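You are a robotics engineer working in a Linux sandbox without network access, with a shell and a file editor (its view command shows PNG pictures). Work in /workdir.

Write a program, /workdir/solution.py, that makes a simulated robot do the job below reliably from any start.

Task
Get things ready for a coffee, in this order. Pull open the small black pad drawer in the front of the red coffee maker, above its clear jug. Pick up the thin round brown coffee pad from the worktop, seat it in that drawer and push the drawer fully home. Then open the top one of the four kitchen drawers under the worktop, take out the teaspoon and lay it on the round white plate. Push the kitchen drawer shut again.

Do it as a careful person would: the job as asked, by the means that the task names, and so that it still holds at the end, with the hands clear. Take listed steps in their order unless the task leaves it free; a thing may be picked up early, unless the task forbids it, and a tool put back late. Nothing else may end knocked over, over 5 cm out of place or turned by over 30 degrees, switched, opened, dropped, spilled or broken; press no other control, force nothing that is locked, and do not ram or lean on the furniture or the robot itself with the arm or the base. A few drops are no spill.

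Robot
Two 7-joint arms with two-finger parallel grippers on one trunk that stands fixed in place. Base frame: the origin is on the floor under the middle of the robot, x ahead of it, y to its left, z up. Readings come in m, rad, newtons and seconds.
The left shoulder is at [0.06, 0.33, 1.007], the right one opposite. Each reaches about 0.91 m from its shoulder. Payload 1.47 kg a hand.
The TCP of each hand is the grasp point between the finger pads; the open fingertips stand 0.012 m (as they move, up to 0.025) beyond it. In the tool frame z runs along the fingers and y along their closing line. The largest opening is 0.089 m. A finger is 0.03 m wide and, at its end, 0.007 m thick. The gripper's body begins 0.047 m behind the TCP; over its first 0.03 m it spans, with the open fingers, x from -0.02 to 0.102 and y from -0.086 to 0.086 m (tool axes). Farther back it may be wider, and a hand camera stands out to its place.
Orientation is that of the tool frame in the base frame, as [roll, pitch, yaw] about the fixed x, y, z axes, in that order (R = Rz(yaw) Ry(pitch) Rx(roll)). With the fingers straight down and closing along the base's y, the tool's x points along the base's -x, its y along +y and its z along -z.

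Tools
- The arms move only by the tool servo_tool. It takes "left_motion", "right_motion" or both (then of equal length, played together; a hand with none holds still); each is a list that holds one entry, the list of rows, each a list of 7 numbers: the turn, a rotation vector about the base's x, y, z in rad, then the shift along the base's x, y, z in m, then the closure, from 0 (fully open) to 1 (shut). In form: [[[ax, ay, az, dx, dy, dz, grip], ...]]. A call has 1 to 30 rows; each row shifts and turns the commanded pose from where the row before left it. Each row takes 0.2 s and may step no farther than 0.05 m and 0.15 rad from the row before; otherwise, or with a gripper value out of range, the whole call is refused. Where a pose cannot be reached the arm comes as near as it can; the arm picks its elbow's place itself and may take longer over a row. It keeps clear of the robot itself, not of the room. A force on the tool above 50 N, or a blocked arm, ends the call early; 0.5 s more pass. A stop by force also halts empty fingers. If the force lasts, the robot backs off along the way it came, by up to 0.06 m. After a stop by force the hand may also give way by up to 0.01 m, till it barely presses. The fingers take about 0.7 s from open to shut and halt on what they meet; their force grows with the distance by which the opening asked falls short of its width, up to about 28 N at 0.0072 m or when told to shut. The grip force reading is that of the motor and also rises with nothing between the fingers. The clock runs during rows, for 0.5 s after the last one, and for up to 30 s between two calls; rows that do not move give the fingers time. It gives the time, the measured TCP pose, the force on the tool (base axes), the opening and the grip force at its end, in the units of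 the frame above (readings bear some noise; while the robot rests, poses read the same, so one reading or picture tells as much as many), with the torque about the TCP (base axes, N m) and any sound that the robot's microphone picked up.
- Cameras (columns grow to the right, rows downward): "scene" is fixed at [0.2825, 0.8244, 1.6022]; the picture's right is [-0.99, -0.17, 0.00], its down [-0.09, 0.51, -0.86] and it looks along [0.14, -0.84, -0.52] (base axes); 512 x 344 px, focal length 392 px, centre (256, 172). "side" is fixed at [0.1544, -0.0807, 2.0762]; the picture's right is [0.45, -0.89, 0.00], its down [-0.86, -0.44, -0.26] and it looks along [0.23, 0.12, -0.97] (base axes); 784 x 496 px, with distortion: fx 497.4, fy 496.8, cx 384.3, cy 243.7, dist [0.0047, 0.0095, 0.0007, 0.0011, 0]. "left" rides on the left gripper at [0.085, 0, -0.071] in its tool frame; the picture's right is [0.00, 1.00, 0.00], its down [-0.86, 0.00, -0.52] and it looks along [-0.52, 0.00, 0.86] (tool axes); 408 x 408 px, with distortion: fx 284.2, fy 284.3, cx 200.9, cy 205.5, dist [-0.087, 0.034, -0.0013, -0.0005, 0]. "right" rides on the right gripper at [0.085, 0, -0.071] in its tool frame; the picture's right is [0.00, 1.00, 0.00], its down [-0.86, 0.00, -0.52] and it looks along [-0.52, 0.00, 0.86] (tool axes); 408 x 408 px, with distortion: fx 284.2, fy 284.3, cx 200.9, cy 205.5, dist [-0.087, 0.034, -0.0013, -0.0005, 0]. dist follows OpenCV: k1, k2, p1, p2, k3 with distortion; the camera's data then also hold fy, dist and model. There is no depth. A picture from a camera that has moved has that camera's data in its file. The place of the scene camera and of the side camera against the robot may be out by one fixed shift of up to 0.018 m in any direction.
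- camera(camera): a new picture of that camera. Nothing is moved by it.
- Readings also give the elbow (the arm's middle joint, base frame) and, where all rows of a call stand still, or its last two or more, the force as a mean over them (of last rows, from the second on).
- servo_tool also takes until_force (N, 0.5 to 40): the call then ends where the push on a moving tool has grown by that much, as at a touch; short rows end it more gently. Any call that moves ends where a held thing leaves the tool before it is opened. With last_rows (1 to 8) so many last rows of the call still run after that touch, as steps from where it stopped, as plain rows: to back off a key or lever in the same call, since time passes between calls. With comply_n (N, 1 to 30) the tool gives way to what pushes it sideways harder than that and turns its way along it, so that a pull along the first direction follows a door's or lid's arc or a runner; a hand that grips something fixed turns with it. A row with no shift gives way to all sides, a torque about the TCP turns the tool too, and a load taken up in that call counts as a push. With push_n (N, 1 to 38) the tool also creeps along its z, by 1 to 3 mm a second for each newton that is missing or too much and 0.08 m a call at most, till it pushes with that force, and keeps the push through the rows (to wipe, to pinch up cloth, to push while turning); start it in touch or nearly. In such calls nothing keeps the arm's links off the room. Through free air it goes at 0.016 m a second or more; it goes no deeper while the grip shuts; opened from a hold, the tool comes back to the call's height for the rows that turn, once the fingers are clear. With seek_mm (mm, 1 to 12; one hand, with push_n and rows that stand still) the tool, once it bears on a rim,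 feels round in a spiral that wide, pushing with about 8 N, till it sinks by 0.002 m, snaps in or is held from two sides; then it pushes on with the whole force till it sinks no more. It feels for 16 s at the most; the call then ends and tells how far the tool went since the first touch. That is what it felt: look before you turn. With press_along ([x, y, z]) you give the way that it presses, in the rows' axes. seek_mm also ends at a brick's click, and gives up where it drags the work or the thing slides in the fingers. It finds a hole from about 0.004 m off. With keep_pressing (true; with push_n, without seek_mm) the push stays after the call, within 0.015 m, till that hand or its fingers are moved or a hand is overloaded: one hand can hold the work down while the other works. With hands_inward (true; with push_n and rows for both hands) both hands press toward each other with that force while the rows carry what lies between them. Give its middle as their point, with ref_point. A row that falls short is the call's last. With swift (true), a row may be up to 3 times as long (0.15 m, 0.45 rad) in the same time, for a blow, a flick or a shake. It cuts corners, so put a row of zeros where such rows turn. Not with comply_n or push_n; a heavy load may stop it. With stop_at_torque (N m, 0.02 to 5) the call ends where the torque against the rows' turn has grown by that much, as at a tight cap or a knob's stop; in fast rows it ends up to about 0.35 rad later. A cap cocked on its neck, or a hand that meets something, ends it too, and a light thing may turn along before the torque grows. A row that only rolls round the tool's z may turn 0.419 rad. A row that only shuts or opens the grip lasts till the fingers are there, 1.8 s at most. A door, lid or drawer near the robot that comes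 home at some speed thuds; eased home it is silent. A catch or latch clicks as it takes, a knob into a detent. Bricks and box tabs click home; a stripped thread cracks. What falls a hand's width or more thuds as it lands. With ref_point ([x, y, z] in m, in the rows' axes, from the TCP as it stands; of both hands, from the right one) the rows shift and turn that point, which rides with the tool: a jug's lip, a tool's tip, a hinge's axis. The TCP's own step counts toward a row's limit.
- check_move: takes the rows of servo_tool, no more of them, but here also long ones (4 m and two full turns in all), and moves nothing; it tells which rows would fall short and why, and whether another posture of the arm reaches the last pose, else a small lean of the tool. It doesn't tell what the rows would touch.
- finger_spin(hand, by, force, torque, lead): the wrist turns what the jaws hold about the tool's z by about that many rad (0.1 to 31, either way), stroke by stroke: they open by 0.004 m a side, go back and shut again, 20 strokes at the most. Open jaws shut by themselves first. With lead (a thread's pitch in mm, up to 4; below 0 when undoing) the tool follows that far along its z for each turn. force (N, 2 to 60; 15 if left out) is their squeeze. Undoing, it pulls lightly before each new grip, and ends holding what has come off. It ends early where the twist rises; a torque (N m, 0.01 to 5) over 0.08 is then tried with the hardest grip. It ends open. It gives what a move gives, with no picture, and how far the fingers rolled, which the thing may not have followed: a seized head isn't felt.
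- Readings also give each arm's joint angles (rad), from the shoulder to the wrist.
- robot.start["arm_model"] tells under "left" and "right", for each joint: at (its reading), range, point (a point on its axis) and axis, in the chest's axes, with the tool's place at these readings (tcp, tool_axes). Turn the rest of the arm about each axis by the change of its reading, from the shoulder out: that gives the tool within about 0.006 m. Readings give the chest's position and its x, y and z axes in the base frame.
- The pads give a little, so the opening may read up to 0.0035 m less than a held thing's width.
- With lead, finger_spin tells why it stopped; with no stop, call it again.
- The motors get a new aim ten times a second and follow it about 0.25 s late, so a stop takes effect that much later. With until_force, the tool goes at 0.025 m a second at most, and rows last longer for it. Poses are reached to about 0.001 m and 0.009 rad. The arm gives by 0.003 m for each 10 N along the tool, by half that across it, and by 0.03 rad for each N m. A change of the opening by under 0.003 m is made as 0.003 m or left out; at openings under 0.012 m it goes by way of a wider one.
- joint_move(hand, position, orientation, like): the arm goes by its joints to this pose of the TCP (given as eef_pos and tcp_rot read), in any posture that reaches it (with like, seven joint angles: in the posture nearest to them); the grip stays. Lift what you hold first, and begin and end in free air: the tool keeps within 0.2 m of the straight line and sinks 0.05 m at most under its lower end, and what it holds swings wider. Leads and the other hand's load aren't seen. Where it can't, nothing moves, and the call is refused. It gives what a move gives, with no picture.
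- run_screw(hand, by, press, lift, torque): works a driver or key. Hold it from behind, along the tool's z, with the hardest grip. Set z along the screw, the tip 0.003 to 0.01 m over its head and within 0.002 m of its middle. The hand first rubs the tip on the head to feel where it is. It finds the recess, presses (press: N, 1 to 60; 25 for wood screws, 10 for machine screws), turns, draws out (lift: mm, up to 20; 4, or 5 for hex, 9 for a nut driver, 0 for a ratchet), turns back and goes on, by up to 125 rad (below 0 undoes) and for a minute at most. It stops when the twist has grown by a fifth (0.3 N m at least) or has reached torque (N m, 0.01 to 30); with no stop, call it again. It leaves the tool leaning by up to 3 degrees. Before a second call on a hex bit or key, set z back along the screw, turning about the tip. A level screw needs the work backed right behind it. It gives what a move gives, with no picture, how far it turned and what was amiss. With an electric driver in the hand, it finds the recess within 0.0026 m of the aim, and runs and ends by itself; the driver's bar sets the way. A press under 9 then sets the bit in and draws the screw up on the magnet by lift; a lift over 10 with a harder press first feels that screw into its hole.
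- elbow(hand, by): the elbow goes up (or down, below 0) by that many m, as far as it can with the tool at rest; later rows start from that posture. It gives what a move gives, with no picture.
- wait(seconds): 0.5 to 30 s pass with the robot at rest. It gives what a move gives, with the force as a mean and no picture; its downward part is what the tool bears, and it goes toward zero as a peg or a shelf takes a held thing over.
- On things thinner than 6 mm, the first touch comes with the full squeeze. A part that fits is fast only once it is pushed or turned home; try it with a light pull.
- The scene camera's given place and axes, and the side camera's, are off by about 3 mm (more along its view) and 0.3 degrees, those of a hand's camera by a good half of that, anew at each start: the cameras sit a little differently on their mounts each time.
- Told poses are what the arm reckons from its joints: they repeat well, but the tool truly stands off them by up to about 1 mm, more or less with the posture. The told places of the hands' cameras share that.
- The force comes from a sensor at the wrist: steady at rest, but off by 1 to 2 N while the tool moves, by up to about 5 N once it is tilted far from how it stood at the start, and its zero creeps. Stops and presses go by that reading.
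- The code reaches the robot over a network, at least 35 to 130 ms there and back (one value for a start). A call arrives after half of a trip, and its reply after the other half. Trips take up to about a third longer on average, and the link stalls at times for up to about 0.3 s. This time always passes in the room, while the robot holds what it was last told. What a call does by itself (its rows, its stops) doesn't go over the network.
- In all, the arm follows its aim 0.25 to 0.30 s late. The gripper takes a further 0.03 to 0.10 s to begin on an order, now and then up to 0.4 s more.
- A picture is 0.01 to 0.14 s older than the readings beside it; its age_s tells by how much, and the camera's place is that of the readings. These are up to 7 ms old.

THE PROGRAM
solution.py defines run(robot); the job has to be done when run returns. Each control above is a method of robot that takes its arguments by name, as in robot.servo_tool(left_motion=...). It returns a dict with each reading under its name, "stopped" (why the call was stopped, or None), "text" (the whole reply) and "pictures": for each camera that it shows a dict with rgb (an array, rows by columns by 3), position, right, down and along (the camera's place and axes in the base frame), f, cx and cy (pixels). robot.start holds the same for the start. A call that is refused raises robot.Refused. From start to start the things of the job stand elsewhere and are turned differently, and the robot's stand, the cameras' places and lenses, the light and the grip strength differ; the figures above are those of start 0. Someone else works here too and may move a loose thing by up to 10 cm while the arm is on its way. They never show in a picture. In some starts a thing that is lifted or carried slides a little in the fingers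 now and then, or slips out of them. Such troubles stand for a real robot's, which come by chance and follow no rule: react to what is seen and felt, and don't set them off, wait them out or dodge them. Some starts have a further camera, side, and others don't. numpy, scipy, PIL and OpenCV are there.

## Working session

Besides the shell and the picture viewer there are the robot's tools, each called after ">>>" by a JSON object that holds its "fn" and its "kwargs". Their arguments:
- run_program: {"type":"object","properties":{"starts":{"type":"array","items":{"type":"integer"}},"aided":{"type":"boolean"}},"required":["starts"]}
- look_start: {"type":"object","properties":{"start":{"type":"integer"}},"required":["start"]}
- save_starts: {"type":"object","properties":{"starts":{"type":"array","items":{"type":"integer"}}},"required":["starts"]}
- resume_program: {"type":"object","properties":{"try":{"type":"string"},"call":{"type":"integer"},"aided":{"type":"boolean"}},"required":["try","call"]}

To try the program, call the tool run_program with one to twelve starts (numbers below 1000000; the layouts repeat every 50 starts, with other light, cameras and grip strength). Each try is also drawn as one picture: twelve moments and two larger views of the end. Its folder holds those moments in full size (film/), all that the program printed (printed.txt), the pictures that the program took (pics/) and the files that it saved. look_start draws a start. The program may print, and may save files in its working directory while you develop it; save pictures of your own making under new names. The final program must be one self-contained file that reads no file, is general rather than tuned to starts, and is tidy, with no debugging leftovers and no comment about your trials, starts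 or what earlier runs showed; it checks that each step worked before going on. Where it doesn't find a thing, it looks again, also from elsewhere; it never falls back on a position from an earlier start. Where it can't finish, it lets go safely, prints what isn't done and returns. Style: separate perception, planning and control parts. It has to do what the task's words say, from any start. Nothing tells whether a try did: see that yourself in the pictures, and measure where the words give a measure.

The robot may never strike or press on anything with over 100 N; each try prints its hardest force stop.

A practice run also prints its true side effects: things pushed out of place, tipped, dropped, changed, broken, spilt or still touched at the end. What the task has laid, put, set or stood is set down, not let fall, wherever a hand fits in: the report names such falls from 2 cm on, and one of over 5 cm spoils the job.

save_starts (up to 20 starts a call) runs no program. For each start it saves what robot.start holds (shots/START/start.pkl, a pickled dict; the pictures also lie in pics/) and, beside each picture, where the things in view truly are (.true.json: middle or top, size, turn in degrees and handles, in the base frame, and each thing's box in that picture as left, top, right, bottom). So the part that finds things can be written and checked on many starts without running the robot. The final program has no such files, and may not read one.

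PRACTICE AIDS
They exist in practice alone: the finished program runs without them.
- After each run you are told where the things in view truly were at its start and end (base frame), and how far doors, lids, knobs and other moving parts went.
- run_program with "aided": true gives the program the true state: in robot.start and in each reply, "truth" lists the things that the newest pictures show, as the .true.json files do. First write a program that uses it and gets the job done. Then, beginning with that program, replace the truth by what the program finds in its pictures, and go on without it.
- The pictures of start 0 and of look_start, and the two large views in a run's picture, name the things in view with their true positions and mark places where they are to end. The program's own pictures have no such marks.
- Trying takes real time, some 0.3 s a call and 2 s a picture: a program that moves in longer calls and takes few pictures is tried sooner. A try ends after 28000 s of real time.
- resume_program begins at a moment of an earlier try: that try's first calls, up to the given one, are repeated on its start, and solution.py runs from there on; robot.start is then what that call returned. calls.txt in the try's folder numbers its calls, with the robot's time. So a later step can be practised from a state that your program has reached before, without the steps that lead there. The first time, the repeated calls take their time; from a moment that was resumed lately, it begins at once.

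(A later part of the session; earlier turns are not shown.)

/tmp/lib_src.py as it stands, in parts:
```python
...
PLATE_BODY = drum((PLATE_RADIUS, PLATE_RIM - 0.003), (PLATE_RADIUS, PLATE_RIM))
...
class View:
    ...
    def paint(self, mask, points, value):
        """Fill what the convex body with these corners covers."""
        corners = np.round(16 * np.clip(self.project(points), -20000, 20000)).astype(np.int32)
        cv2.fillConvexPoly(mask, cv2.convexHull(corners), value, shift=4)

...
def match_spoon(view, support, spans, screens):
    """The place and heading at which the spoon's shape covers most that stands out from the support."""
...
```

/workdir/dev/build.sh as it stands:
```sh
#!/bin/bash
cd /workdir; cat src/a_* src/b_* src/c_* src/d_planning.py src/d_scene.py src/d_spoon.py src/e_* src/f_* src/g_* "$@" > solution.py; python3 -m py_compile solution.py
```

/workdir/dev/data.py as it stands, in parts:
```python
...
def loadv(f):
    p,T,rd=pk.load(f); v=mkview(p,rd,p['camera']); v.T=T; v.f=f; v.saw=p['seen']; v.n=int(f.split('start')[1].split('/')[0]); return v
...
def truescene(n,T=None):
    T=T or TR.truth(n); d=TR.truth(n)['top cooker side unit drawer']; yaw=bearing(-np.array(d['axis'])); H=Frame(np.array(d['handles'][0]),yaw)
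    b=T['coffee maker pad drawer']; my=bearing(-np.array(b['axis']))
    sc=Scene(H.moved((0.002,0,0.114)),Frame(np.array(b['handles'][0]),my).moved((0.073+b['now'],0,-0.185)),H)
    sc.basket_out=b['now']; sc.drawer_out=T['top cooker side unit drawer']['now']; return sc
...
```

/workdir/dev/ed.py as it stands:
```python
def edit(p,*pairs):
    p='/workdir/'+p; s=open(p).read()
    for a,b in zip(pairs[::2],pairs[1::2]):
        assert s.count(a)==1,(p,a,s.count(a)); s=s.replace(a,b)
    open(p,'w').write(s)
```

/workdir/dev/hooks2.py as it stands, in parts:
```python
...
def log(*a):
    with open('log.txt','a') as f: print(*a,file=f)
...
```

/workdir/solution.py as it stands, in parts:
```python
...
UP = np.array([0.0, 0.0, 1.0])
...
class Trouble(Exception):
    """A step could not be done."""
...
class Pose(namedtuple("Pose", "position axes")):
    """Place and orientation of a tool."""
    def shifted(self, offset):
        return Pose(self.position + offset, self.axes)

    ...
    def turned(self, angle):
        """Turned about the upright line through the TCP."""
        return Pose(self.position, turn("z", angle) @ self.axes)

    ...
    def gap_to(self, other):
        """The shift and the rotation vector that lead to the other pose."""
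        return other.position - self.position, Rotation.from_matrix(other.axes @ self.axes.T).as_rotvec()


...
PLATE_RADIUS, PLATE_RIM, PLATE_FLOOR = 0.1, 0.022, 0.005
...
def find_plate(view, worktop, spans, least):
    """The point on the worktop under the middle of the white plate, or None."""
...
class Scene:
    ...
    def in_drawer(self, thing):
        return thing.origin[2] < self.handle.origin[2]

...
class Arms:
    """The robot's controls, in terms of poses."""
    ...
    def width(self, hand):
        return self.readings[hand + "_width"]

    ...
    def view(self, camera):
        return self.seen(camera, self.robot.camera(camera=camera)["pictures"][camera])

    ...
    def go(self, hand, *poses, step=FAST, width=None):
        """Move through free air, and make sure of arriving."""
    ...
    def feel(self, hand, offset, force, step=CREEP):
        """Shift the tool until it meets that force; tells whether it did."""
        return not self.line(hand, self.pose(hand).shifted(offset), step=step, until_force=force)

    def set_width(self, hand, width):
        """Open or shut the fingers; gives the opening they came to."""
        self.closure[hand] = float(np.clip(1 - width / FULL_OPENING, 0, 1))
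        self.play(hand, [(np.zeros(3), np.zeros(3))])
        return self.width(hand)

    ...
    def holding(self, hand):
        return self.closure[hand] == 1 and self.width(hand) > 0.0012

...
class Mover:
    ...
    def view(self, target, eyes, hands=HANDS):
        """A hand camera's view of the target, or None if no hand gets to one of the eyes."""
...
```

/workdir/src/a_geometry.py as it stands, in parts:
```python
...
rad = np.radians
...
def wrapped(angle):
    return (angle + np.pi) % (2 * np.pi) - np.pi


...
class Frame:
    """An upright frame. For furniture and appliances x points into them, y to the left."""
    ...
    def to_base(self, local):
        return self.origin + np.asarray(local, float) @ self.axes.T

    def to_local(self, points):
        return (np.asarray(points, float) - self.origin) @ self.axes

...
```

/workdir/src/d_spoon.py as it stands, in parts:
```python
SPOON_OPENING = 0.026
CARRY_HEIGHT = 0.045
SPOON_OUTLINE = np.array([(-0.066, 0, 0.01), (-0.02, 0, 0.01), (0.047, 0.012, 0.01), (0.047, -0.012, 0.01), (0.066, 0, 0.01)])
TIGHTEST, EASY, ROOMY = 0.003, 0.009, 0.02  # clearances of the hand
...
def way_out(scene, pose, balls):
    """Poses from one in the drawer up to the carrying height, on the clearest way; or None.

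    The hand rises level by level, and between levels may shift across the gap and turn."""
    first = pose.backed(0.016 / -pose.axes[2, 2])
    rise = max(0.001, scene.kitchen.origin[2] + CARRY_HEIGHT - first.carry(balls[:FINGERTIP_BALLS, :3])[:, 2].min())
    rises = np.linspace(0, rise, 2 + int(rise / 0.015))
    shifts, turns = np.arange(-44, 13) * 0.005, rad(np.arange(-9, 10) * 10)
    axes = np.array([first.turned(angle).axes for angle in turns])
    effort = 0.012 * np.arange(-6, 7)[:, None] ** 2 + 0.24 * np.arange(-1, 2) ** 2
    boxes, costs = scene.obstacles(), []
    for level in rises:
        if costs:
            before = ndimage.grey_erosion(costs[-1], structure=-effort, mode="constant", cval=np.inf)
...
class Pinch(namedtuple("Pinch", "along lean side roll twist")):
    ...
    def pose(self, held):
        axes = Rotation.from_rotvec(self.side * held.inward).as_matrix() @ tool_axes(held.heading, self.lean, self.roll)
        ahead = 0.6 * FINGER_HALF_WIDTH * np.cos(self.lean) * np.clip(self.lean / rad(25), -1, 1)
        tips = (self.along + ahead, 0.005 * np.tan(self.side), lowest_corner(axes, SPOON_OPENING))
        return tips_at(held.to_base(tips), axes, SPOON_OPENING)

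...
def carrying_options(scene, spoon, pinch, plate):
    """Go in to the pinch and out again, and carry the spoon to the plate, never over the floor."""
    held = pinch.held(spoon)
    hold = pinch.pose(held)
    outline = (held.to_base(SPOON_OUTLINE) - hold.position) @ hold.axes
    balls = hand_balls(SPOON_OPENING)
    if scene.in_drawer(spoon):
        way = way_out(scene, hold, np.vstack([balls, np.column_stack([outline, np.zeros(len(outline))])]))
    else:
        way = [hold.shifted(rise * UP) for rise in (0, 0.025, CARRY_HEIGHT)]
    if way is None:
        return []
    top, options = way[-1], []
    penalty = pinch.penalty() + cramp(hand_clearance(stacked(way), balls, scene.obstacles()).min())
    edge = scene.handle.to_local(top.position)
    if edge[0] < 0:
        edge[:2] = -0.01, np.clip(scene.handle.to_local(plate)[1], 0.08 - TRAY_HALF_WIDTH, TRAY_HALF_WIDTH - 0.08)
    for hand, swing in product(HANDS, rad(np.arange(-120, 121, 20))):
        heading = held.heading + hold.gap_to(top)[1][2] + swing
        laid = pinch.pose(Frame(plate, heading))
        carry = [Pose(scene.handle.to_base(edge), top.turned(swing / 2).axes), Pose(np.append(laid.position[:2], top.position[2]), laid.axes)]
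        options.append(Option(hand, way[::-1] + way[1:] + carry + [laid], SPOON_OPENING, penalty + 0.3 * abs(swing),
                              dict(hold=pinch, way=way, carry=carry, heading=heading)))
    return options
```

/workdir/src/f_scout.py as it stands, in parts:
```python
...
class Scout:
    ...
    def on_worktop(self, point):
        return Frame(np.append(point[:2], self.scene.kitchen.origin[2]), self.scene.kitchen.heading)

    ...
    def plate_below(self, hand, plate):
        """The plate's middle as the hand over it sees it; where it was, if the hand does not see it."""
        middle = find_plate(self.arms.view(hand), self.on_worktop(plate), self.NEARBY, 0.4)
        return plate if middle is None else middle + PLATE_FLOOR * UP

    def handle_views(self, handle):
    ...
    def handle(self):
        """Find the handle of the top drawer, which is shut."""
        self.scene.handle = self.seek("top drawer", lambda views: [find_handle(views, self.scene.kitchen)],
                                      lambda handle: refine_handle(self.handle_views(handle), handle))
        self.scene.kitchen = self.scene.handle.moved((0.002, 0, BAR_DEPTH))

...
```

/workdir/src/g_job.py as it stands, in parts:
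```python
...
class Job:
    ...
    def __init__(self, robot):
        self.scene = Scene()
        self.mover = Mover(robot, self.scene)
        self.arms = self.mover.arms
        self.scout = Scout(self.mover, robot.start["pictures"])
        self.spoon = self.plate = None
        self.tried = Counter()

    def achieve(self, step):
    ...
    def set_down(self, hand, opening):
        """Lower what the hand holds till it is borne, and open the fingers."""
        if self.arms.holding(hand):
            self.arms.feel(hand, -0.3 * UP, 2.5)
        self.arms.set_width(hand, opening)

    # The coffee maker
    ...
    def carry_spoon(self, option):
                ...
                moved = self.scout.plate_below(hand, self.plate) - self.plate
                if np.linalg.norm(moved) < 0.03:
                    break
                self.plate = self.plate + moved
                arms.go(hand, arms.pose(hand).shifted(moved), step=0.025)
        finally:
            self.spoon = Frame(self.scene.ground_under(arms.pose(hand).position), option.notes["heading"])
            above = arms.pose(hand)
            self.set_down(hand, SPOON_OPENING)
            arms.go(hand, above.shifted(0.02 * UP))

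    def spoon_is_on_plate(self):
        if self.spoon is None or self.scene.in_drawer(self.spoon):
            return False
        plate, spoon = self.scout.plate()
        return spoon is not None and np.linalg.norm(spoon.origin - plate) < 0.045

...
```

```bash
cd /workdir; cat dev/lib.py dev/pk.py dev/mont.py dev/resume.py dev/ed.py; ls runs/032_start57/*.pkl | wc -l; cat > dev/t.py <<'E'
from data import *
for f in sorted(glob.glob('/workdir/runs/032_start57/*.pkl'))[21:]:
    v=loadv(f)
    if 'teaspoon' not in v.saw or not any(k in f for k in('plate','near')): continue
    t=v.T['teaspoon']; T=Frame(np.array(t['centre']),rad(t['yaw'])); sc=truescene(7,v.T) if 0 else None
    place=Frame(np.array([0.6,-0.11,0.91]),0.0)
    P=Frame(np.array(v.T['plate 2h']['top'])*(1,1,0)+(0,0,0.91),0)
    out=[]
    for mask in (0,1):
        w=copy(v); w.open=v.open.copy()
        if mask:
            w.paint(w.open,P.to_base(PLATE_BODY*(1.03,1.03,1)),0)
        m=match_spoon(w,place,[(-0.075,0.15),(-0.15,0.15)],[])
        out.append((round(float(m[0]),2),np.round(1000*T.to_local(m[1].origin))[:2],round(np.degrees(wrapped(m[1].heading-T.heading)))))
    print(f[-20:],out)
E
cd dev; python3 t.py | head -30
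```

```text
import sys,types,glob
sys.path.insert(0,'/workdir/dev')
_src=''.join(open(f).read() for f in sorted(glob.glob('/workdir/src/[abc]_*'))+['/workdir/src/d_planning.py','/workdir/src/d_scene.py','/workdir/src/d_spoon.py']+sorted(glob.glob('/workdir/src/[e-z]_*')))
open('/tmp/lib_src.py','w').write(_src)
exec(compile(_src,'/tmp/lib_src.py','exec'))
import pickle,glob,sys,cv2,numpy as np
sys.path.insert(0,'/workdir/dev')
from mont import mont
def load(f):
    r=pickle.load(open(f,"rb")); p=r[0]; p["rgb"]=p["rgb"] if p["rgb"].ndim==3 else cv2.imdecode(p["rgb"],1); p["camera"]=r[3] if len(r)>3 else None; p["seen"]=r[4] if len(r)>4 else None; p['position']=np.array(p['position'])
    return p,{t['name']:t for t in (r[1] or [])},(r[2] if len(r)>2 else None)
def bgr(p): return p['rgb'][:,:,::-1].copy()
if __name__=='__main__':
    fs=sys.argv[4:]; mont([bgr(load(f)[0]) for f in fs],sys.argv[1],int(sys.argv[2]),float(sys.argv[3]),labels=[f[-36:-4] for f in fs])
import sys, cv2, numpy as np
def mont(files, out, cols=4, scale=1.0, labels=None):
    ims=[cv2.imread(f) if isinstance(f,str) else f for f in files]
    ims=[cv2.resize(i,None,fx=scale,fy=scale,interpolation=cv2.INTER_CUBIC if scale>1 else cv2.INTER_AREA) for i in ims]
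    h=max(i.shape[0] for i in ims); w=max(i.shape[1] for i in ims)
    rows=(len(ims)+cols-1)//cols
    M=np.zeros((rows*h,cols*w,3),np.uint8)
    for k,i in enumerate(ims):
        r,c=divmod(k,cols)
        M[r*h:r*h+i.shape[0],c*w:c*w+i.shape[1]]=i
        lab=labels[k] if labels else (files[k][-28:] if isinstance(files[k],str) else str(k))
        cv2.putText(M,lab,(c*w+3,r*h+14),cv2.FONT_HERSHEY_SIMPLEX,0.45,(0,255,255),1)
    cv2.imwrite(out,M)
if __name__=='__main__':
    mont(sys.argv[4:],sys.argv[1],int(sys.argv[2]),float(sys.argv[3]))
def resumed(robot):
    """A Job at the moment of resuming, with the true scene."""
    import os; sys.path.insert(0,'/workdir/dev'); import truth as TR
    n=int(os.getcwd().split('start')[1].split('_')[0]); now=dict(robot.start); st=TR.start(n); T0[0]=time.process_time()
    TRUTH.clear(); TRUTH.update(TR.truth(n)); d=TRUTH['top cooker side unit drawer']; yaw=bearing(-np.array(d['axis'])); H=Frame(np.array(d['handles'][0]),yaw)
    robot.start=st; job=Job(robot); job.arms.readings=now; sc=job.scene
    job.arms.closure={h:float(np.clip(1-job.arms.width(h)/FULL_OPENING,0,1)) for h in HANDS}
    sc.kitchen=H.moved((0.002,0,0.114)); sc.handle=H; sc.maker=Frame(np.array(TRUTH['coffee maker pad drawer']['handles'][0]),yaw).moved((0.073,0,-0.185))
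    for c in ('scene',)+HANDS: job.arms.view(c)
    sc.drawer_out=TRUTH['top cooker side unit drawer']['now']; sc.basket_out=TRUTH['coffee maker pad drawer']['now']
    return job
def edit(p,*pairs):
    p='/workdir/'+p; s=open(p).read()
    for a,b in zip(pairs[::2],pairs[1::2]):
        assert s.count(a)==1,(p,a,s.count(a)); s=s.replace(a,b)
    open(p,'w').write(s)
77
start57/22_plate.pkl [(0.32, array([ 91., -15.]), 156), (0.24, array([1., 5.]), 4)]
start57/23_plate.pkl [(0.22, array([ 89., -12.]), 160), (0.05, array([  5., -43.]), 56)]
t57/24_spoonnear.pkl [(0.33, array([  8., -23.]), 36), (0.26, array([1., 5.]), 4)]
start57/25_plate.pkl [(0.23, array([5., 1.]), 8), (0.12, array([4., 1.]), 8)]
start57/26_plate.pkl [(0.2, array([74.,  2.]), 172), (0.11, array([4., 1.]), 8)]
t57/27_spoonnear.pkl [(0.3, array([91., -7.]), 160), (0.1, array([0., 7.]), 4)]
start57/32_plate.pkl [(0.2, array([92., -2.]), 164), (0.13, array([1., 1.]), 8)]
start57/37_plate.pkl [(0.2, array([7., 1.]), 8), (0.1, array([5., 1.]), 8)]
start57/43_plate.pkl [(0.2, array([7., 1.]), 8), (0.14, array([1., 1.]), 8)]
start57/48_plate.pkl [(0.2, array([92., -2.]), 164), (0.13, array([1., 1.]), 8)]Traceback (most recent call last):
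  File "/workdir/dev/t.py", line 14, in <module>
    out.append((round(float(m[0]),2),np.round(1000*T.to_local(m[1].origin))[:2],round(np.degrees(wrapped(m[1].heading-T.heading)))))
                            ~^^^
TypeError: 'NoneType' object is not subscriptable
```

```bash
cd /workdir; cat dev/sp.py dev/fake.py | head -120; cat dev/truth.py | head -30; ls shots | tr '\n' ' '
```

```text
from data import *
from fake import Fake
import lib
STOP={1:0.19,4:0.19,3:0.254}
SP={1:(0.074+0.173,-0.056,-20),3:(0.076+0.243,-0.144,-109),4:(-0.034+0.176,-0.029,110)}
def setup(n,out=None):
    sc=truescene(n); sc.drawer_out=out or STOP.get(n) or min(sc.drawer_room(),WIDE_OPEN); M=Mover(Fake(n,lib.__dict__),sc); M.park_both()
    return sc,M,np.array(TR.truth(n)['plate 2h']['top'])
def spoon_at(sc,x,y,yaw): return Frame(sc.drawer().to_base((x,y,TRAY_FLOOR)),sc.handle.heading+rad(yaw))
def txt(sc,s): return f"({mm(sc.handle.to_local(s.origin)[:2])},{round(np.degrees(wrapped(s.heading-sc.handle.heading)))})"
mm=lambda v: np.round(1000*np.asarray(v,float)).astype(int).tolist()
def attempt(sc,M,plate,spoon,verbose=True):
    J=M.arms.joints()
    for rnd in range(5):
        for name,holds,sk,plan in (('plain',PLAIN_PINCHES,pinch_sketches,carrying_options),('awk',AWKWARD_PINCHES,pinch_sketches,carrying_options),('drag',TOUCHES,touch_sketches,dragging_options)):
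            t=time.time(); S=sk(sc,spoon,plate,holds); Hs=M.planner.holds(S,J,12); found=None; nplan=0
            for hold in Hs:
                O=plan(sc,spoon,hold,plate); nplan+=bool(O); R=M.planner.ranked(O,sc.obstacles(),J)
                if R: found=R[0][0]; break
            if verbose: print('  ',txt(sc,spoon),name,'sketches',len(S),'holds',len(Hs),'ways',nplan,found and (found.hand,np.round(hold,3).tolist()),round(time.time()-t,1))
            if found: break
        if not found: return False
        if name!='drag': return True
        st=found.notes['stroke']; spoon=Frame(spoon.origin+(st[-1].position-st[0].position)*(1,1,0),spoon.heading)
    return False
if __name__=='__main__':
    for n in (1,4,3):
        sc,M,plate=setup(n); print(n,attempt(sc,M,plate,spoon_at(sc,*SP[n])))
"""Kinematic stand-in for the robot, to try plans offline."""
import sys; sys.path.insert(0,'/workdir/dev')
import truth as TR, numpy as np
from scipy.spatial.transform import Rotation
class Fake:
    class Refused(Exception): pass
    def __init__(s,n,ns):
        s.start=TR.start(n); s.start['truth']=list(TR.truth(n).values()); s.ns=ns
        s.ch={h:ns['Chain'](s.start,h) for h in ('left','right')}; s.rd=dict(s.start); s.rd['stopped']=None
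    def set(s,h,q):
        t=s.ch[h].forward(q)[0]; s.rd=dict(s.rd); s.rd[h+'_joint angles']=list(q); s.rd[h+'_eef_pos']=[round(float(x),4) for x in t.position]
        s.rd[h+'_tcp_rot']=list(Rotation.from_matrix(t.axes).as_euler('xyz')); return s.rd
    def joint_move(s,hand,position,orientation,like): return s.set(hand,np.array(like))
    def check_move(s,**kw): return dict(text='ok')
    def camera(s,camera): return dict(pictures={camera:{}},truth=[])
    def servo_tool(s,**kw):
        for h in s.ch:
            if h+'_motion' in kw:
                q=np.array(s.rd[h+'_joint angles']); t=s.ch[h].forward(q)[0]; p,R=t
                for row in kw[h+'_motion'][0]:
                    p=p+row[3:6]; R=Rotation.from_rotvec(row[:3]).as_matrix()@R
                    q=s.ch[h].solve(s.ns['Pose'](p[None],R[None]),q[None],4)[0][0]
                s.set(h,q); s.rd[h+'_width']=0.089*(1-row[6])
        return s.rd
if __name__=='__main__':
    import time,types
    m=types.ModuleType('sol'); sys.modules['sol']=m; ns=m.__dict__; exec(open('/workdir/solution.py').read(),ns)
    for n in map(int,sys.argv[1:]):
        print('=== start',n); t=time.time()
        try: ns['run'](Fake(n,ns))
        except ns['Trouble'] as e: print('TROUBLE',e)
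        print('TIME',round(time.time()-t,1))
import pickle, json, glob
import numpy as np
def truth(s):
    th={}
    for f in glob.glob(f'/workdir/shots/{s}/pics/*.true.json'):
        for t in json.load(open(f))['things']:
            th[t['name']]=t
    return th
def start(s):
    return pickle.load(open(f'/workdir/shots/{s}/start.pkl','rb'))
def frame(th):
    d=th['top cooker side unit drawer']
    v=np.array(d['centre'][:2])-np.array(d['handles'][0][:2])
    a=-np.array(d['axis'][:2]); yaw=np.arctan2(a[1],a[0])
    return np.array(d['handles'][0][:2]),yaw
if __name__=='__main__':
  for s in range(40):
    th=truth(s); d=start(s)
    o,yaw=frame(th)
    R=np.array([[np.cos(yaw),np.sin(yaw)],[-np.sin(yaw),np.cos(yaw)]])
    f=lambda p:np.round(R@(np.array(p[:2])-o),3)
    print(s,'yaw',round(np.degrees(yaw)),'H',o,'robot',f([0,0]),'cm',f(th['coffee maker pad drawer']['handles'][0]),th['coffee maker pad drawer']['axis'][:2],'pad',f(th['coffee pad']['centre']),'plate',f(th['plate 2h']['top']) if 'plate 2h' in th else None,'dish',f(th['coffee pad dish']['centre']) if 'coffee pad dish' in th else None,'side' in d['pictures'], d['pictures']['left']['f'], d['pictures']['left']['rgb'].shape[:2], d['chest position'][2])
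0 1 10 11 12 13 14 15 16 17 18 19 2 20 21 22 23 24 25 26 27 28 29 3 30 31 32 33 34 35 36 37 38 39 4 5 6 7 8 9 
```

```bash
cd /workdir; cp -r src old/src_032; cd dev; python3 - <<'E'
from ed import edit
edit('src/d_spoon.py',
'''CARRY_HEIGHT = 0.045
''','''CLEAR_HEIGHT = 0.045  # of the fingertips over the worktop, once they are out of the drawer
CARRY_HEIGHT = 0.105  # so that a spoon which sags in the fingers still passes over the plate's rim
''',
'up to the carrying height, on','up to the clear height, on',
'scene.kitchen.origin[2] + CARRY_HEIGHT - first','scene.kitchen.origin[2] + CLEAR_HEIGHT - first',
'for rise in (0, 0.025, CARRY_HEIGHT)]','for rise in (0, 0.025, CLEAR_HEIGHT)]',
'    top, options = way[-1], []\n','    top, options = way[-1].shifted((CARRY_HEIGHT - CLEAR_HEIGHT) * UP), []\n',
'        carry = [Pose(scene.handle.to_base(edge), top.turned(swing / 2).axes), Pose(np.append(laid.position[:2], top.position[2]), laid.axes)]',
'        carry = [top, Pose(scene.handle.to_base(edge), top.turned(swing / 2).axes),\n                 Pose(np.append(laid.position[:2], top.position[2]), laid.axes)]')
edit('src/f_scout.py',
'''        """The plate's middle as the hand over it sees it; where it was, if the hand does not see it."""
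        middle = find_plate(self.arms.view(hand), self.on_worktop(plate), self.NEARBY, 0.4)
        return plate if middle is None else middle + PLATE_FLOOR * UP
''','''        """The plate's middle as the hand over it sees it, or else as a fixed camera does."""
        for camera in (hand, *self.fixed):
            middle = find_plate(self.arms.view(camera), self.on_worktop(plate), self.NEARBY, 0.4)
            if middle is not None:
                return middle + PLATE_FLOOR * UP
        raise Trouble("the plate is no longer where it was")
''')
edit('src/g_job.py',
'''        """Lower what the hand holds till it is borne, and open the fingers."""
        if self.arms.holding(hand):
            self.arms.feel(hand, -0.3 * UP, 2.5)
        self.arms.set_width(hand, opening)
''','''        """Lower what the hand holds till it is borne, and open the fingers; tells whether it was held till then."""
        if self.arms.holding(hand):
            self.arms.feel(hand, -0.3 * UP, 2.5)
        held = self.arms.holding(hand)
        self.arms.set_width(hand, opening)
        return held
''',
'''        self.spoon = self.plate = None
''','''        self.spoon = self.plate = None
        self.laid = False
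''',
'''            self.set_down(hand, SPOON_OPENING)
            arms.go(hand, above.shifted(0.02 * UP))
''','''            self.laid = self.set_down(hand, SPOON_OPENING)
            arms.go(hand, above)
''',
'''        if self.spoon is None or self.scene.in_drawer(self.spoon):
            return False
''','''        if not self.laid:
            return False
''')
E
cat > inject.py <<'E'
# ---- injected troubles, by start number (development only)
import os
from inj_table import TABLE
_N=int(os.getcwd().split('start')[1].split('_')[0]); FAULTS=list(TABLE.get(_N,[]))
_line=Arms.line
def _take(kind):
    for f in FAULTS:
        if f[0]==kind: FAULTS.remove(f); log('  INJECT',f); return f
def _iline(self,hand,*poses,**k):
    who=sys._getframe(1).f_code.co_name
    f=len(poses)>=3 and self.holding(hand) and _take({'carry_spoon':'spoon','seat_pad':'pad','carry_pad':'pad'}.get(who,'-'))
    if not f: return _line(self,hand,*poses,**k)
    leg=int(f[1]); a=([self.pose(hand)]+list(poses))[leg]; b=poses[leg]; sh,tw=a.gap_to(b); s=f[1]-leg
    _line(self,hand,*poses[:leg],Pose(a.position+s*sh,Rotation.from_rotvec(s*tw).as_matrix()@a.axes),**k)
    self.set_width(hand,self.width(hand)+0.012); self.set_width(hand,0.0); return False
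Arms.line=_iline
E
sed -i 's/^from inj_table import TABLE$//' inject.py
cat > table.py <<'E'
TABLE={10:[('spoon',2.3)],11:[('spoon',2.5)],12:[('spoon',2.4),('pad',0.7)],13:[('spoon',2.8),('pad',1.8)],15:[('spoon',2.2),('pad',2.4)],17:[('spoon',2.6),('pad',2.8)]}
E
cd ..; dev/build.sh dev/hooks2.py dev/table.py dev/inject.py; sed -i 's/^    if who==.line.: who=.*/    fr=sys._getframe(2)\n    while fr.f_code.co_name in ("line","_iline","_w"): fr=fr.f_back\n    who=fr.f_code.co_name/' dev/hooks2.py; dev/build.sh dev/hooks2.py dev/table.py dev/inject.py; grep -n "fr=sys" -B2 -A4 solution.py
```

```text
1814-def _play(self,r,hand,rows,**k):
1815-    l=self.readings; who=sys._getframe(2).f_code.co_name
1816:    fr=sys._getframe(2)
1817-    while fr.f_code.co_name in ("line","_iline","_w"): fr=fr.f_back
1818-    who=fr.f_code.co_name
1819-    if who=='go' and not l['stopped']: return
1820-    snd=[x for x in l.get('text','').split('\n') if any(w in x.lower() for w in('sound','heard','click','thud'))]
```

>>> {"fn": "run_program", "kwargs": {"starts": [57,10,11,12,13,15,17], "aided": true}}

```text
start 57: the program ran to its end; ended at 361 s after 214 calls; force stops 0; side effects: none; picture: runs/033_start57/film.png
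truly, at the start (base frame, m): coffee maker pad drawer middle [0.814, 0.0, 1.09], slid to -0.0 (shut 0.0, open 0.115); coffee pad middle [0.687, 0.125, 0.915], turned 51.0 degrees; coffee basket top [0.825, 0.0, 1.083], turned -90.0 degrees; top cooker side unit drawer middle [0.775, 0.193, 0.778], slid to 0.0 (shut 0.0, open 0.475); plate 2h top [0.615, -0.104, 0.915], turned -171.0 degrees
truly, at the end (base frame, m): coffee maker pad drawer middle [0.814, 0.001, 1.09], slid to 0.0 (shut 0.0, open 0.115); coffee pad middle [0.826, 0.004, 1.089], turned 26.0 degrees; top cooker side unit drawer middle [0.775, 0.193, 0.778], slid to 0.0 (shut 0.0, open 0.475); teaspoon middle [0.613, -0.102, 0.927], turned 46.0 degrees; plate 2h top [0.615, -0.104, 0.915], turned -171.0 degrees
truly, parts that move: coffee maker pad drawer slides from 0 (shut) to 115 (open) mm: -0 at the start, -0 to 111 on the way, 0 at the end; top cooker side unit drawer slides from 0 (shut) to 475 (open) mm: 0 at the start, 0 to 397.1 on the way, 0 at the end; coffee maker switch turns from -10 (shut) to 10 (open) degrees: -10 at the start, -10 to -10 on the way, -10 at the end; coffee maker socket switch turns from -10 (shut) to 10 (open) degrees: 10 at the start, 10 to 10 on the way, 10 at the end; toaster browning dial turns from 0 (shut) to 250 (open) degrees: 100 at the start, 100 to 100 on the way, 100 at the end; toaster lever slides from 0 (shut) to 76 (open) mm: -0 at the start, -0 to -0 on the way, -0 at the end; second cooker side unit drawer slides from 0 (shut) to 475 (open) mm: 0 at the start, 0 to 0 on the way, 0 at the end; third cooker side unit drawer slides from 0 (shut) to 475 (open) mm: 0 at the start, 0 to 0 on the way, 0 at the end
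undone []

start 10: the program ran to its end; ended at 604 s after 338 calls; force stops 0; side effects: none; picture: runs/033_start10/film.png
truly, at the start (base frame, m): coffee maker pad drawer middle [0.764, -0.1, 1.09], slid to -0.0 (shut 0.0, open 0.115); coffee pad middle [0.533, 0.021, 0.915], turned -9.0 degrees; coffee basket top [0.775, -0.1, 1.083], turned -90.0 degrees; top cooker side unit drawer middle [0.725, 0.093, 0.778], slid to 0.0 (shut 0.0, open 0.475); plate 2h top [0.6, -0.27, 0.915], turned 0.0 degrees
truly, at the end (base frame, m): coffee maker pad drawer middle [0.763, -0.099, 1.09], slid to 0.0 (shut 0.0, open 0.115); coffee pad middle [0.776, -0.095, 1.089], turned -12.0 degrees; top cooker side unit drawer middle [0.725, 0.093, 0.778], slid to 0.0 (shut 0.0, open 0.475); teaspoon middle [0.598, -0.26, 0.923], turned -68.0 degrees; plate 2h top [0.599, -0.268, 0.915], turned 0.0 degrees
truly, parts that move: coffee maker pad drawer slides from 0 (shut) to 115 (open) mm: -0 at the start, -0 to 111.3 on the way, 0 at the end; top cooker side unit drawer slides from 0 (shut) to 475 (open) mm: 0 at the start, 0 to 349.1 on the way, 0 at the end; egg boiler switch turns from -10 (shut) to 10 (open) degrees: -10 at the start, -10 to -10 on the way, -10 at the end; coffee maker switch turns from -10 (shut) to 10 (open) degrees: -10 at the start, -10 to -10 on the way, -10 at the end; coffee maker socket switch turns from -10 (shut) to 10 (open) degrees: 10 at the start, 10 to 10 on the way, 10 at the end; toaster browning dial turns from 0 (shut) to 250 (open) degrees: 100 at the start, 100 to 100 on the way, 100 at the end; toaster cancel button slides from 0 (shut) to 2 (open) mm: -0 at the start, -0 to -0 on the way, -0 at the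 end; second cooker side unit drawer slides from 0 (shut) to 475 (open) mm: 0 at the start, 0 to 0 on the way, 0 at the end
Trying to seat the coffee pad in its drawer: the fingers missed the pad.
Trying to lay the teaspoon on the plate: the teaspoon did not get to the plate.
Trying to lay the teaspoon on the plate: the fingers missed the teaspoon.
Trying to lay the teaspoon on the plate: no hand has room to get at the teaspoon.
Trying to lay the teaspoon on the plate: the teaspoon did not come up.
undone []

start 11: the program ran to its end; ended at 972 s after 582 calls; force stops 0; side effects: teaspoon was dropped, not set down; teaspoon was let fall 8 cm into its place; picture: runs/033_start11/film.png
truly, at the start (base frame, m): coffee maker pad drawer middle [0.714, -0.05, 1.09], slid to -0.0 (shut 0.0, open 0.115); coffee pad middle [0.567, 0.05, 0.915], turned -119.0 degrees; coffee basket top [0.725, -0.05, 1.083], turned -90.0 degrees; top cooker side unit drawer middle [0.675, 0.143, 0.778], slid to 0.0 (shut 0.0, open 0.475); plate 2h top [0.55, -0.22, 0.915], turned 0.0 degrees; coffee pad dish middle [0.55, 0.2, 0.922], turned -90.0 degrees; plate middle [0.55, -0.22, 0.921], turned 0.0 degrees
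truly, at the end (base frame, m): coffee maker pad drawer middle [0.715, -0.049, 1.09], slid to 0.0 (shut 0.0, open 0.115); coffee pad middle [0.727, -0.046, 1.089], turned -118.0 degrees; top cooker side unit drawer middle [0.675, 0.143, 0.778], slid to 0.0 (shut 0.0, open 0.475); teaspoon middle [0.502, -0.117, 0.917], turned -168.0 degrees; plate 2h top [0.547, -0.213, 0.915], turned 0.0 degrees
truly, parts that move: coffee maker pad drawer slides from 0 (shut) to 115 (open) mm: -0 at the start, -0 to 109.8 on the way, 0 at the end; top cooker side unit drawer slides from 0 (shut) to 475 (open) mm: 0 at the start, 0 to 299.1 on the way, 0 at the end; coffee maker switch turns from -10 (shut) to 10 (open) degrees: -10 at the start, -10 to -10 on the way, -10 at the end; toaster browning dial turns from 0 (shut) to 250 (open) degrees: 100 at the start, 100 to 100 on the way, 100 at the end; toaster lever slides from 0 (shut) to 76 (open) mm: -0 at the start, -0 to -0 on the way, -0 at the end; coffee maker socket switch turns from -10 (shut) to 10 (open) degrees: 10 at the start, 10 to 10 on the way, 10 at the end; second cooker side unit drawer slides from 0 (shut) to 475 (open) mm: 0 at the start, 0 to 0 on the way, 0 at the end; egg boiler switch turns from -10 (shut) to 10 (open) degrees: -10 at the start, -10 to -10 on the way, -10 at the end
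Trying to lay the teaspoon on the plate: the teaspoon did not get to the plate.
Trying to lay the teaspoon on the plate: the fingers missed the teaspoon.
Trying to lay the teaspoon on the plate: no hand has room to get at the teaspoon.
Trying to lay the teaspoon on the plate: the fingers missed the teaspoon.
undone ['lay the teaspoon on the plate']

start 12: the program ran to its end; ended at 1173 s after 719 calls; force stops 0; side effects: teaspoon on the floor; teaspoon was dropped, not set down; teaspoon was let fall 11 cm into its place; picture: runs/033_start12/film.png
truly, at the start (base frame, m): coffee maker pad drawer middle [0.764, -0.05, 1.09], slid to -0.0 (shut 0.0, open 0.115); coffee pad middle [0.577, 0.082, 0.915], turned 28.0 degrees; coffee basket top [0.775, -0.05, 1.083], turned -90.0 degrees; top cooker side unit drawer middle [0.725, 0.143, 0.778], slid to 0.0 (shut 0.0, open 0.475); plate 2h top [0.567, -0.293, 0.915], turned -175.0 degrees
truly, at the end (base frame, m): coffee maker pad drawer middle [0.763, -0.05, 1.09], slid to 0.0 (shut 0.0, open 0.115); coffee pad middle [0.776, -0.05, 1.089], turned 28.0 degrees; top cooker side unit drawer middle [0.725, 0.143, 0.778], slid to 0.0 (shut 0.0, open 0.475); teaspoon middle [0.471, -0.145, 0.008], turned -85.0 degrees; plate 2h top [0.574, -0.293, 0.915], turned -170.0 degrees
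truly, parts that move: coffee maker pad drawer slides from 0 (shut) to 115 (open) mm: -0 at the start, -0 to 110 on the way, 0 at the end; top cooker side unit drawer slides from 0 (shut) to 475 (open) mm: 0 at the start, 0 to 349.6 on the way, 0 at the end; egg boiler switch turns from -10 (shut) to 10 (open) degrees: -10 at the start, -10 to -10 on the way, -10 at the end; coffee maker switch turns from -10 (shut) to 10 (open) degrees: -10 at the start, -10 to -10 on the way, -10 at the end; toaster browning dial turns from 0 (shut) to 250 (open) degrees: 100 at the start, 100 to 100 on the way, 100 at the end; toaster cancel button slides from 0 (shut) to 2 (open) mm: -0 at the start, -0 to -0 on the way, -0 at the end; toaster lever slides from 0 (shut) to 76 (open) mm: -0 at the start, -0 to -0 on the way, -0 at the end; coffee maker socket switch turns from -10 (shut) to 10 (open) degrees: 10 at the start, 10 to 10 on the way, 10 at the end
Trying to seat the coffee pad in its drawer: the pad did not get to the drawer.
Trying to seat the coffee pad in its drawer: the fingers missed the pad.
Trying to lay the teaspoon on the plate: the teaspoon did not get to the plate.
Trying to lay the teaspoon on the plate: the fingers missed the teaspoon.
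Trying to lay the teaspoon on the plate: no hand has room to get at the teaspoon.
undone ['lay the teaspoon on the plate']

start 13: the program ran to its end; ended at 277 s after 203 calls; force stops 1, the hardest at 50 N; side effects: pad was dropped, not set down; picture: runs/033_start13/film.png
truly, at the start (base frame, m): coffee maker pad drawer middle [0.814, -0.05, 1.09], slid to -0.0 (shut 0.0, open 0.115); coffee pad middle [0.623, 0.066, 0.915], turned -124.0 degrees; coffee basket top [0.825, -0.05, 1.083], turned -90.0 degrees; top cooker side unit drawer middle [0.775, 0.143, 0.778], slid to 0.0 (shut 0.0, open 0.475); plate 2h top [0.65, -0.22, 0.915], turned 0.0 degrees
truly, at the end (base frame, m): coffee maker pad drawer middle [0.813, -0.051, 1.09], slid to 0.0 (shut 0.0, open 0.115); coffee pad middle [0.611, 0.13, 0.928], turned 159.0 degrees; coffee basket top [0.825, -0.051, 1.083], turned -90.0 degrees; top cooker side unit drawer middle [0.775, 0.143, 0.778], slid to 0.0 (shut 0.0, open 0.475); plate 2h top [0.65, -0.22, 0.915], turned 0.0 degrees
truly, parts that move: coffee maker pad drawer slides from 0 (shut) to 115 (open) mm: -0 at the start, -0 to 111.3 on the way, 0 at the end; top cooker side unit drawer slides from 0 (shut) to 475 (open) mm: 0 at the start, 0 to 0 on the way, 0 at the end; egg boiler switch turns from -10 (shut) to 10 (open) degrees: -10 at the start, -10 to -10 on the way, -10 at the end; coffee maker switch turns from -10 (shut) to 10 (open) degrees: -10 at the start, -10 to -10 on the way, -10 at the end; coffee maker socket switch turns from -10 (shut) to 10 (open) degrees: 10 at the start, 10 to 10 on the way, 10 at the end; toaster browning dial turns from 0 (shut) to 250 (open) degrees: 100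 at the start, 100 to 100 on the way, 100 at the end; second cooker side unit drawer slides from 0 (shut) to 475 (open) mm: 0 at the start, 0 to 0 on the way, 0 at the end; toaster lever slides from 0 (shut) to 76 (open) mm: -0 at the start, -0 to -0 on the way, -0 at the end
Trying to seat the coffee pad in its drawer: the pad did not get to the drawer.
Trying to seat the coffee pad in its drawer: the fingers missed the pad.
Trying to seat the coffee pad in its drawer: the fingers missed the pad.
Trying to seat the coffee pad in its drawer: the fingers missed the pad.
Trying to seat the coffee pad in its drawer: the fingers missed the pad.
Trying to seat the coffee pad in its drawer: the pad did not get to the drawer.
undone ['seat the coffee pad in its drawer', 'open the top kitchen drawer', 'lay the teaspoon on the plate', 'push the kitchen drawer shut']

start 15: the program ran to its end; ended at 542 s after 327 calls; force stops 0; side effects: none; picture: runs/033_start15/film.png
truly, at the start (base frame, m): coffee maker pad drawer middle [0.764, -0.05, 1.09], slid to -0.0 (shut 0.0, open 0.115); coffee pad middle [0.636, 0.067, 0.915], turned 118.0 degrees; coffee basket top [0.775, -0.05, 1.083], turned -90.0 degrees; top cooker side unit drawer middle [0.725, 0.143, 0.778], slid to 0.0 (shut 0.0, open 0.475); plate 2h top [0.573, -0.208, 0.915], turned 99.0 degrees
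truly, at the end (base frame, m): coffee maker pad drawer middle [0.764, -0.05, 1.09], slid to 0.0 (shut 0.0, open 0.115); coffee pad middle [0.774, -0.049, 1.089], turned 116.0 degrees; top cooker side unit drawer middle [0.725, 0.143, 0.778], slid to 0.0 (shut 0.0, open 0.475); teaspoon middle [0.568, -0.204, 0.927], turned -124.0 degrees; plate 2h top [0.564, -0.202, 0.915], turned 98.0 degrees
truly, parts that move: coffee maker pad drawer slides from 0 (shut) to 115 (open) mm: -0 at the start, -0 to 112 on the way, 0 at the end; top cooker side unit drawer slides from 0 (shut) to 475 (open) mm: 0 at the start, 0 to 349.2 on the way, 0 at the end; egg boiler switch turns from -10 (shut) to 10 (open) degrees: -10 at the start, -10 to -10 on the way, -10 at the end; coffee maker switch turns from -10 (shut) to 10 (open) degrees: -10 at the start, -10 to -10 on the way, -10 at the end; toaster browning dial turns from 0 (shut) to 250 (open) degrees: 100 at the start, 100 to 100 on the way, 100 at the end; toaster cancel button slides from 0 (shut) to 2 (open) mm: -0 at the start, -0 to -0 on the way, -0 at the end; toaster lever slides from 0 (shut) to 76 (open) mm: -0 at the start, -0 to -0 on the way, -0 at the end; coffee maker socket switch turns from -10 (shut) to 10 (open) degrees: 10 at the start, 10 to 10 on the way, 10 at the end
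Trying to seat the coffee pad in its drawer: the pad did not get to the drawer.
Trying to lay the teaspoon on the plate: the teaspoon did not get to the plate.
Trying to lay the teaspoon on the plate: the fingers missed the teaspoon.
undone []

start 17: the program ran to its end; ended at 541 s after 431 calls; force stops 0; side effects: none; picture: runs/033_start17/film.png
truly, at the start (base frame, m): coffee maker pad drawer middle [0.764, -0.05, 1.09], slid to -0.0 (shut 0.0, open 0.115); coffee pad middle [0.628, 0.072, 0.915], turned 122.0 degrees; coffee basket top [0.775, -0.05, 1.083], turned -90.0 degrees; top cooker side unit drawer middle [0.725, 0.143, 0.778], slid to -0.0 (shut 0.0, open 0.475); plate 2h top [0.6, -0.22, 0.915], turned 0.0 degrees
truly, at the end (base frame, m): coffee maker pad drawer middle [0.764, -0.049, 1.09], slid to 0.0 (shut 0.0, open 0.115); coffee pad middle [0.769, -0.038, 1.089], turned 117.0 degrees; top cooker side unit drawer middle [0.725, 0.143, 0.778], slid to -0.0 (shut 0.0, open 0.475); plate 2h top [0.6, -0.22, 0.915], turned 0.0 degrees
truly, parts that move: coffee maker pad drawer slides from 0 (shut) to 115 (open) mm: -0 at the start, -0 to 110.4 on the way, 0 at the end; top cooker side unit drawer slides from 0 (shut) to 475 (open) mm: -0 at the start, -0 to -0 on the way, -0 at the end; egg boiler switch turns from -10 (shut) to 10 (open) degrees: -10 at the start, -10 to -10 on the way, -10 at the end; coffee maker switch turns from -10 (shut) to 10 (open) degrees: -10 at the start, -10 to -10 on the way, -10 at the end; toaster browning dial turns from 0 (shut) to 250 (open) degrees: 100 at the start, 100 to 100 on the way, 100 at the end; toaster cancel button slides from 0 (shut) to 2 (open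) mm: -0 at the start, -0 to -0 on the way, -0 at the end; toaster lever slides from 0 (shut) to 76 (open) mm: -0 at the start, -0 to -0 on the way, -0 at the end; coffee maker socket switch turns from -10 (shut) to 10 (open) degrees: 10 at the start, 10 to 10 on the way, 10 at the end
Trying to seat the coffee pad in its drawer: the pad did not get to the drawer.
Trying to seat the coffee pad in its drawer: the coffee pad is nowhere to be seen.
Trying to seat the coffee pad in its drawer: the coffee pad is nowhere to be seen.
Trying to seat the coffee pad in its drawer: the coffee pad is nowhere to be seen.
Trying to seat the coffee pad in its drawer: the coffee pad is nowhere to be seen.
Trying to seat the coffee pad in its drawer: the coffee pad is nowhere to be seen.
undone ['seat the coffee pad in its drawer', 'open the top kitchen drawer', 'lay the teaspoon on the plate', 'push the kitchen drawer shut']
```

```bash
cd /workdir; for s in 10 13 17; do echo "=== $s"; awk '/STEP seat the coffee pad in its drawer 1/{f=1} /STEP push the pad/{f=0} f{print}' runs/033_start$s/log.txt | grep -vE "view |set_width . .* w 0.08[0-9]|MAKER err.*pad None|CHECK" | cut -c1-135 | head -42; done; grep -E "INJECT|PLATEBELOW|left the" runs/033_start57/log.txt
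```

```text
=== 10
STEP seat the coffee pad in its drawer 1 t 46.6
  PAD err [-2, 2, -2] at [53, 20, 0]
  PLAN right pad 0.44
  PADAHEAD err [2, 3, -2]
     feel r t 64.1 p [536, 25, 938] F [-0.1, 0.2, -0.1] w 0.082 FELT
     set_width r t 66.5 p [536, 25, 943] F [-0.2, 0.3, -0.1] w 0.0 
STEP seat the coffee pad in its drawer 2 t 76.6
  PAD err [-2, 5, -2] at [51, -51, 0]
  PLAN right pad 0.44
  PADAHEAD err [0, 3, -2]
     feel r t 94.4 p [534, -48, 930] F [0.0, 0.0, 0.4] w 0.0816 FELT
     set_width r t 97.0 p [533, -48, 935] F [-0.1, 0.1, -0.1] w 0.0656 
     seat_pad r t 98.4 p [531, -47, 983] F [0.0, 0.6, -0.6] w 0.0656 
     seat_pad r t 102.3 p [667, -99, 1156] F [-0.4, 0.1, 0.0] w 0.0656 
     feel r t 105.5 p [667, -98, 1122] F [0.2, 0.2, 1.1] w 0.0656 
     set_width r t 106.6 p [667, -98, 1122] F [-0.1, 0.1, 0.0] w 0.0732 
     set_width r t 107.6 p [667, -98, 1122] F [-0.2, 0.3, 0.2] w 0.064 
  MAKER err [0, 3, 0] 0.1 out 112 true 111 pad [3, 4, 173] truepad [0, 4, 6] 0
=== 13
STEP seat the coffee pad in its drawer 1 t 45.6
  PAD err [1, -1, -7] at [94, 39, 0]
  PLAN right pad 0.61
  PADAHEAD err [0, -2, -7]
     feel r t 58.7 p [622, 65, 931] F [-0.5, 1.6, 0.1] w 0.082 FELT
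     set_width r t 61.5 p [622, 65, 935] F [-0.5, 1.2, -0.7] w 0.066 
     seat_pad r t 62.7 p [623, 64, 979] F [-0.5, 1.2, -1.0] w 0.066 
  INJECT ('pad', 1.8)
     seat_pad r t 64.9 p [622, 109, 1127] F [-0.5, 1.2, -1.0] w 0.066 
     set_width r t 66.0 p [622, 108, 1128] F [-0.4, 1.4, -0.6] w 0.0775 
     set_width r t 67.4 p [622, 108, 1128] F [-0.4, 1.3, -0.7] w 0.0 
STEP seat the coffee pad in its drawer 2 t 75.2
  PAD err [0, -1, -7] at [91, 90, 0]
  PLAN right pad 1.72
  PADAHEAD err [-1, -1, -7]
     feel r t 88.0 p [620, 116, 934] F [0.0, 1.4, 0.8] w 0.082 FELT
     set_width r t 90.3 p [618, 121, 949] F [-0.2, 1.3, -0.7] w 0.012 stopped in row 1 (right hand): the force on the tool passed its l
     feel r t 91.5 p [618, 120, 948] F [-0.6, 1.2, 0.1] w 0.0032 FELT
STEP seat the coffee pad in its drawer 3 t 100.8
  PAD err [0, -1, -7] at [91, 41, 0]
  PLAN right pad 0.61
  PADAHEAD err [-2, -2, -7]
     feel r t 116.6 p [620, 66, 942] F [-0.4, 1.1, 0.9] w 0.0816 FELT
     set_width r t 118.9 p [619, 65, 949] F [-0.3, 0.0, 3.2] w 0.0 
STEP seat the coffee pad in its drawer 4 t 129.2
  PAD err [1, -1, -7] at [91, 67, 0]
  PLAN right pad 1.05
  PADAHEAD err [1, -3, -7]
     feel r t 145.2 p [622, 90, 945] F [0.6, 0.9, -0.3] w 0.0816 FELT
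     set_width r t 147.6 p [622, 90, 950] F [0.4, 0.8, -0.2] w 0.0 
STEP seat the coffee pad in its drawer 5 t 158.1
  PAD err [1, -1, -7] at [92, 67, 0]
  PLAN right pad 1.32
  PADAHEAD err [0, -2, -7]
     feel r t 173.5 p [622, 91, 938] F [0.4, 0.6, -0.9] w 0.082 FELT
     set_width r t 175.9 p [623, 91, 949] F [1.3, 1.6, 4.5] w 0.0 
STEP seat the coffee pad in its drawer 6 t 187.9
  PAD err [0, 0, -7] at [85, 74, 0]
  PLAN right pad 1.11
  PADAHEAD err [0, -1, -7]
     feel r t 202.8 p [614, 100, 931] F [-0.4, 0.9, 0.6] w 0.082 FELT
     set_width r t 205.5 p [614, 100, 935] F [0.0, 1.4, 0.0] w 0.0653 
=== 17
STEP seat the coffee pad in its drawer 1 t 51.7
  PAD err [2, 1, -6] at [149, 71, 0]
  PLAN left pad 0.61
  PADAHEAD err [1, 1, -6]
     feel l t 67.6 p [629, 74, 932] F [-0.7, 0.0, 1.4] w 0.082 FELT
     set_width l t 70.3 p [629, 74, 936] F [-0.7, 0.2, 0.5] w 0.0655 
     seat_pad l t 71.5 p [629, 73, 980] F [-0.4, -0.1, 0.6] w 0.0655 
  INJECT ('pad', 2.8)
     seat_pad l t 75.2 p [658, -16, 1158] F [-0.9, 0.0, 0.6] w 0.0655 
     set_width l t 76.2 p [658, -16, 1158] F [-0.8, 0.4, 1.2] w 0.0772 
     set_width l t 77.6 p [658, -16, 1158] F [-0.8, 0.3, 1.0] w 0.0 
  MAKER err [-1, 2, 1] 0.3 out 108 true 110 pad [-7, 10, 173] truepad [-7, 11, 6] 0
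STEP seat the coffee pad in its drawer 2 t 85.0
  ! pad the coffee pad is nowhere to be seen
  MAKER err [-1, 1, 1] 0.3 out 111 true 110 pad [-7, 10, 173] truepad [-7, 11, 6] 0
STEP seat the coffee pad in its drawer 3 t 165.4
  ! pad the coffee pad is nowhere to be seen
  MAKER err [-1, 1, 1] 0.3 out 110 true 110 pad [-7, 10, 173] truepad [-7, 11, 6] 0
STEP seat the coffee pad in its drawer 4 t 250.4
  ! pad the coffee pad is nowhere to be seen
  MAKER err [-1, 1, 1] 0.3 out 111 true 110 pad [-7, 11, 173] truepad [-7, 11, 6] 0
STEP seat the coffee pad in its drawer 5 t 338.0
  ! pad the coffee pad is nowhere to be seen
  MAKER err [-1, 1, 1] 0.3 out 111 true 110 pad [-7, 10, 173] truepad [-7, 11, 6] 0
STEP seat the coffee pad in its drawer 6 t 425.0
  ! pad the coffee pad is nowhere to be seen
  MAKER err [-1, 1, 1] 0.3 out 110 true 110 pad [-8, 10, 173] truepad [-7, 11, 6] 0
  PLATEBELOW err [0, 2, 0] 3
```

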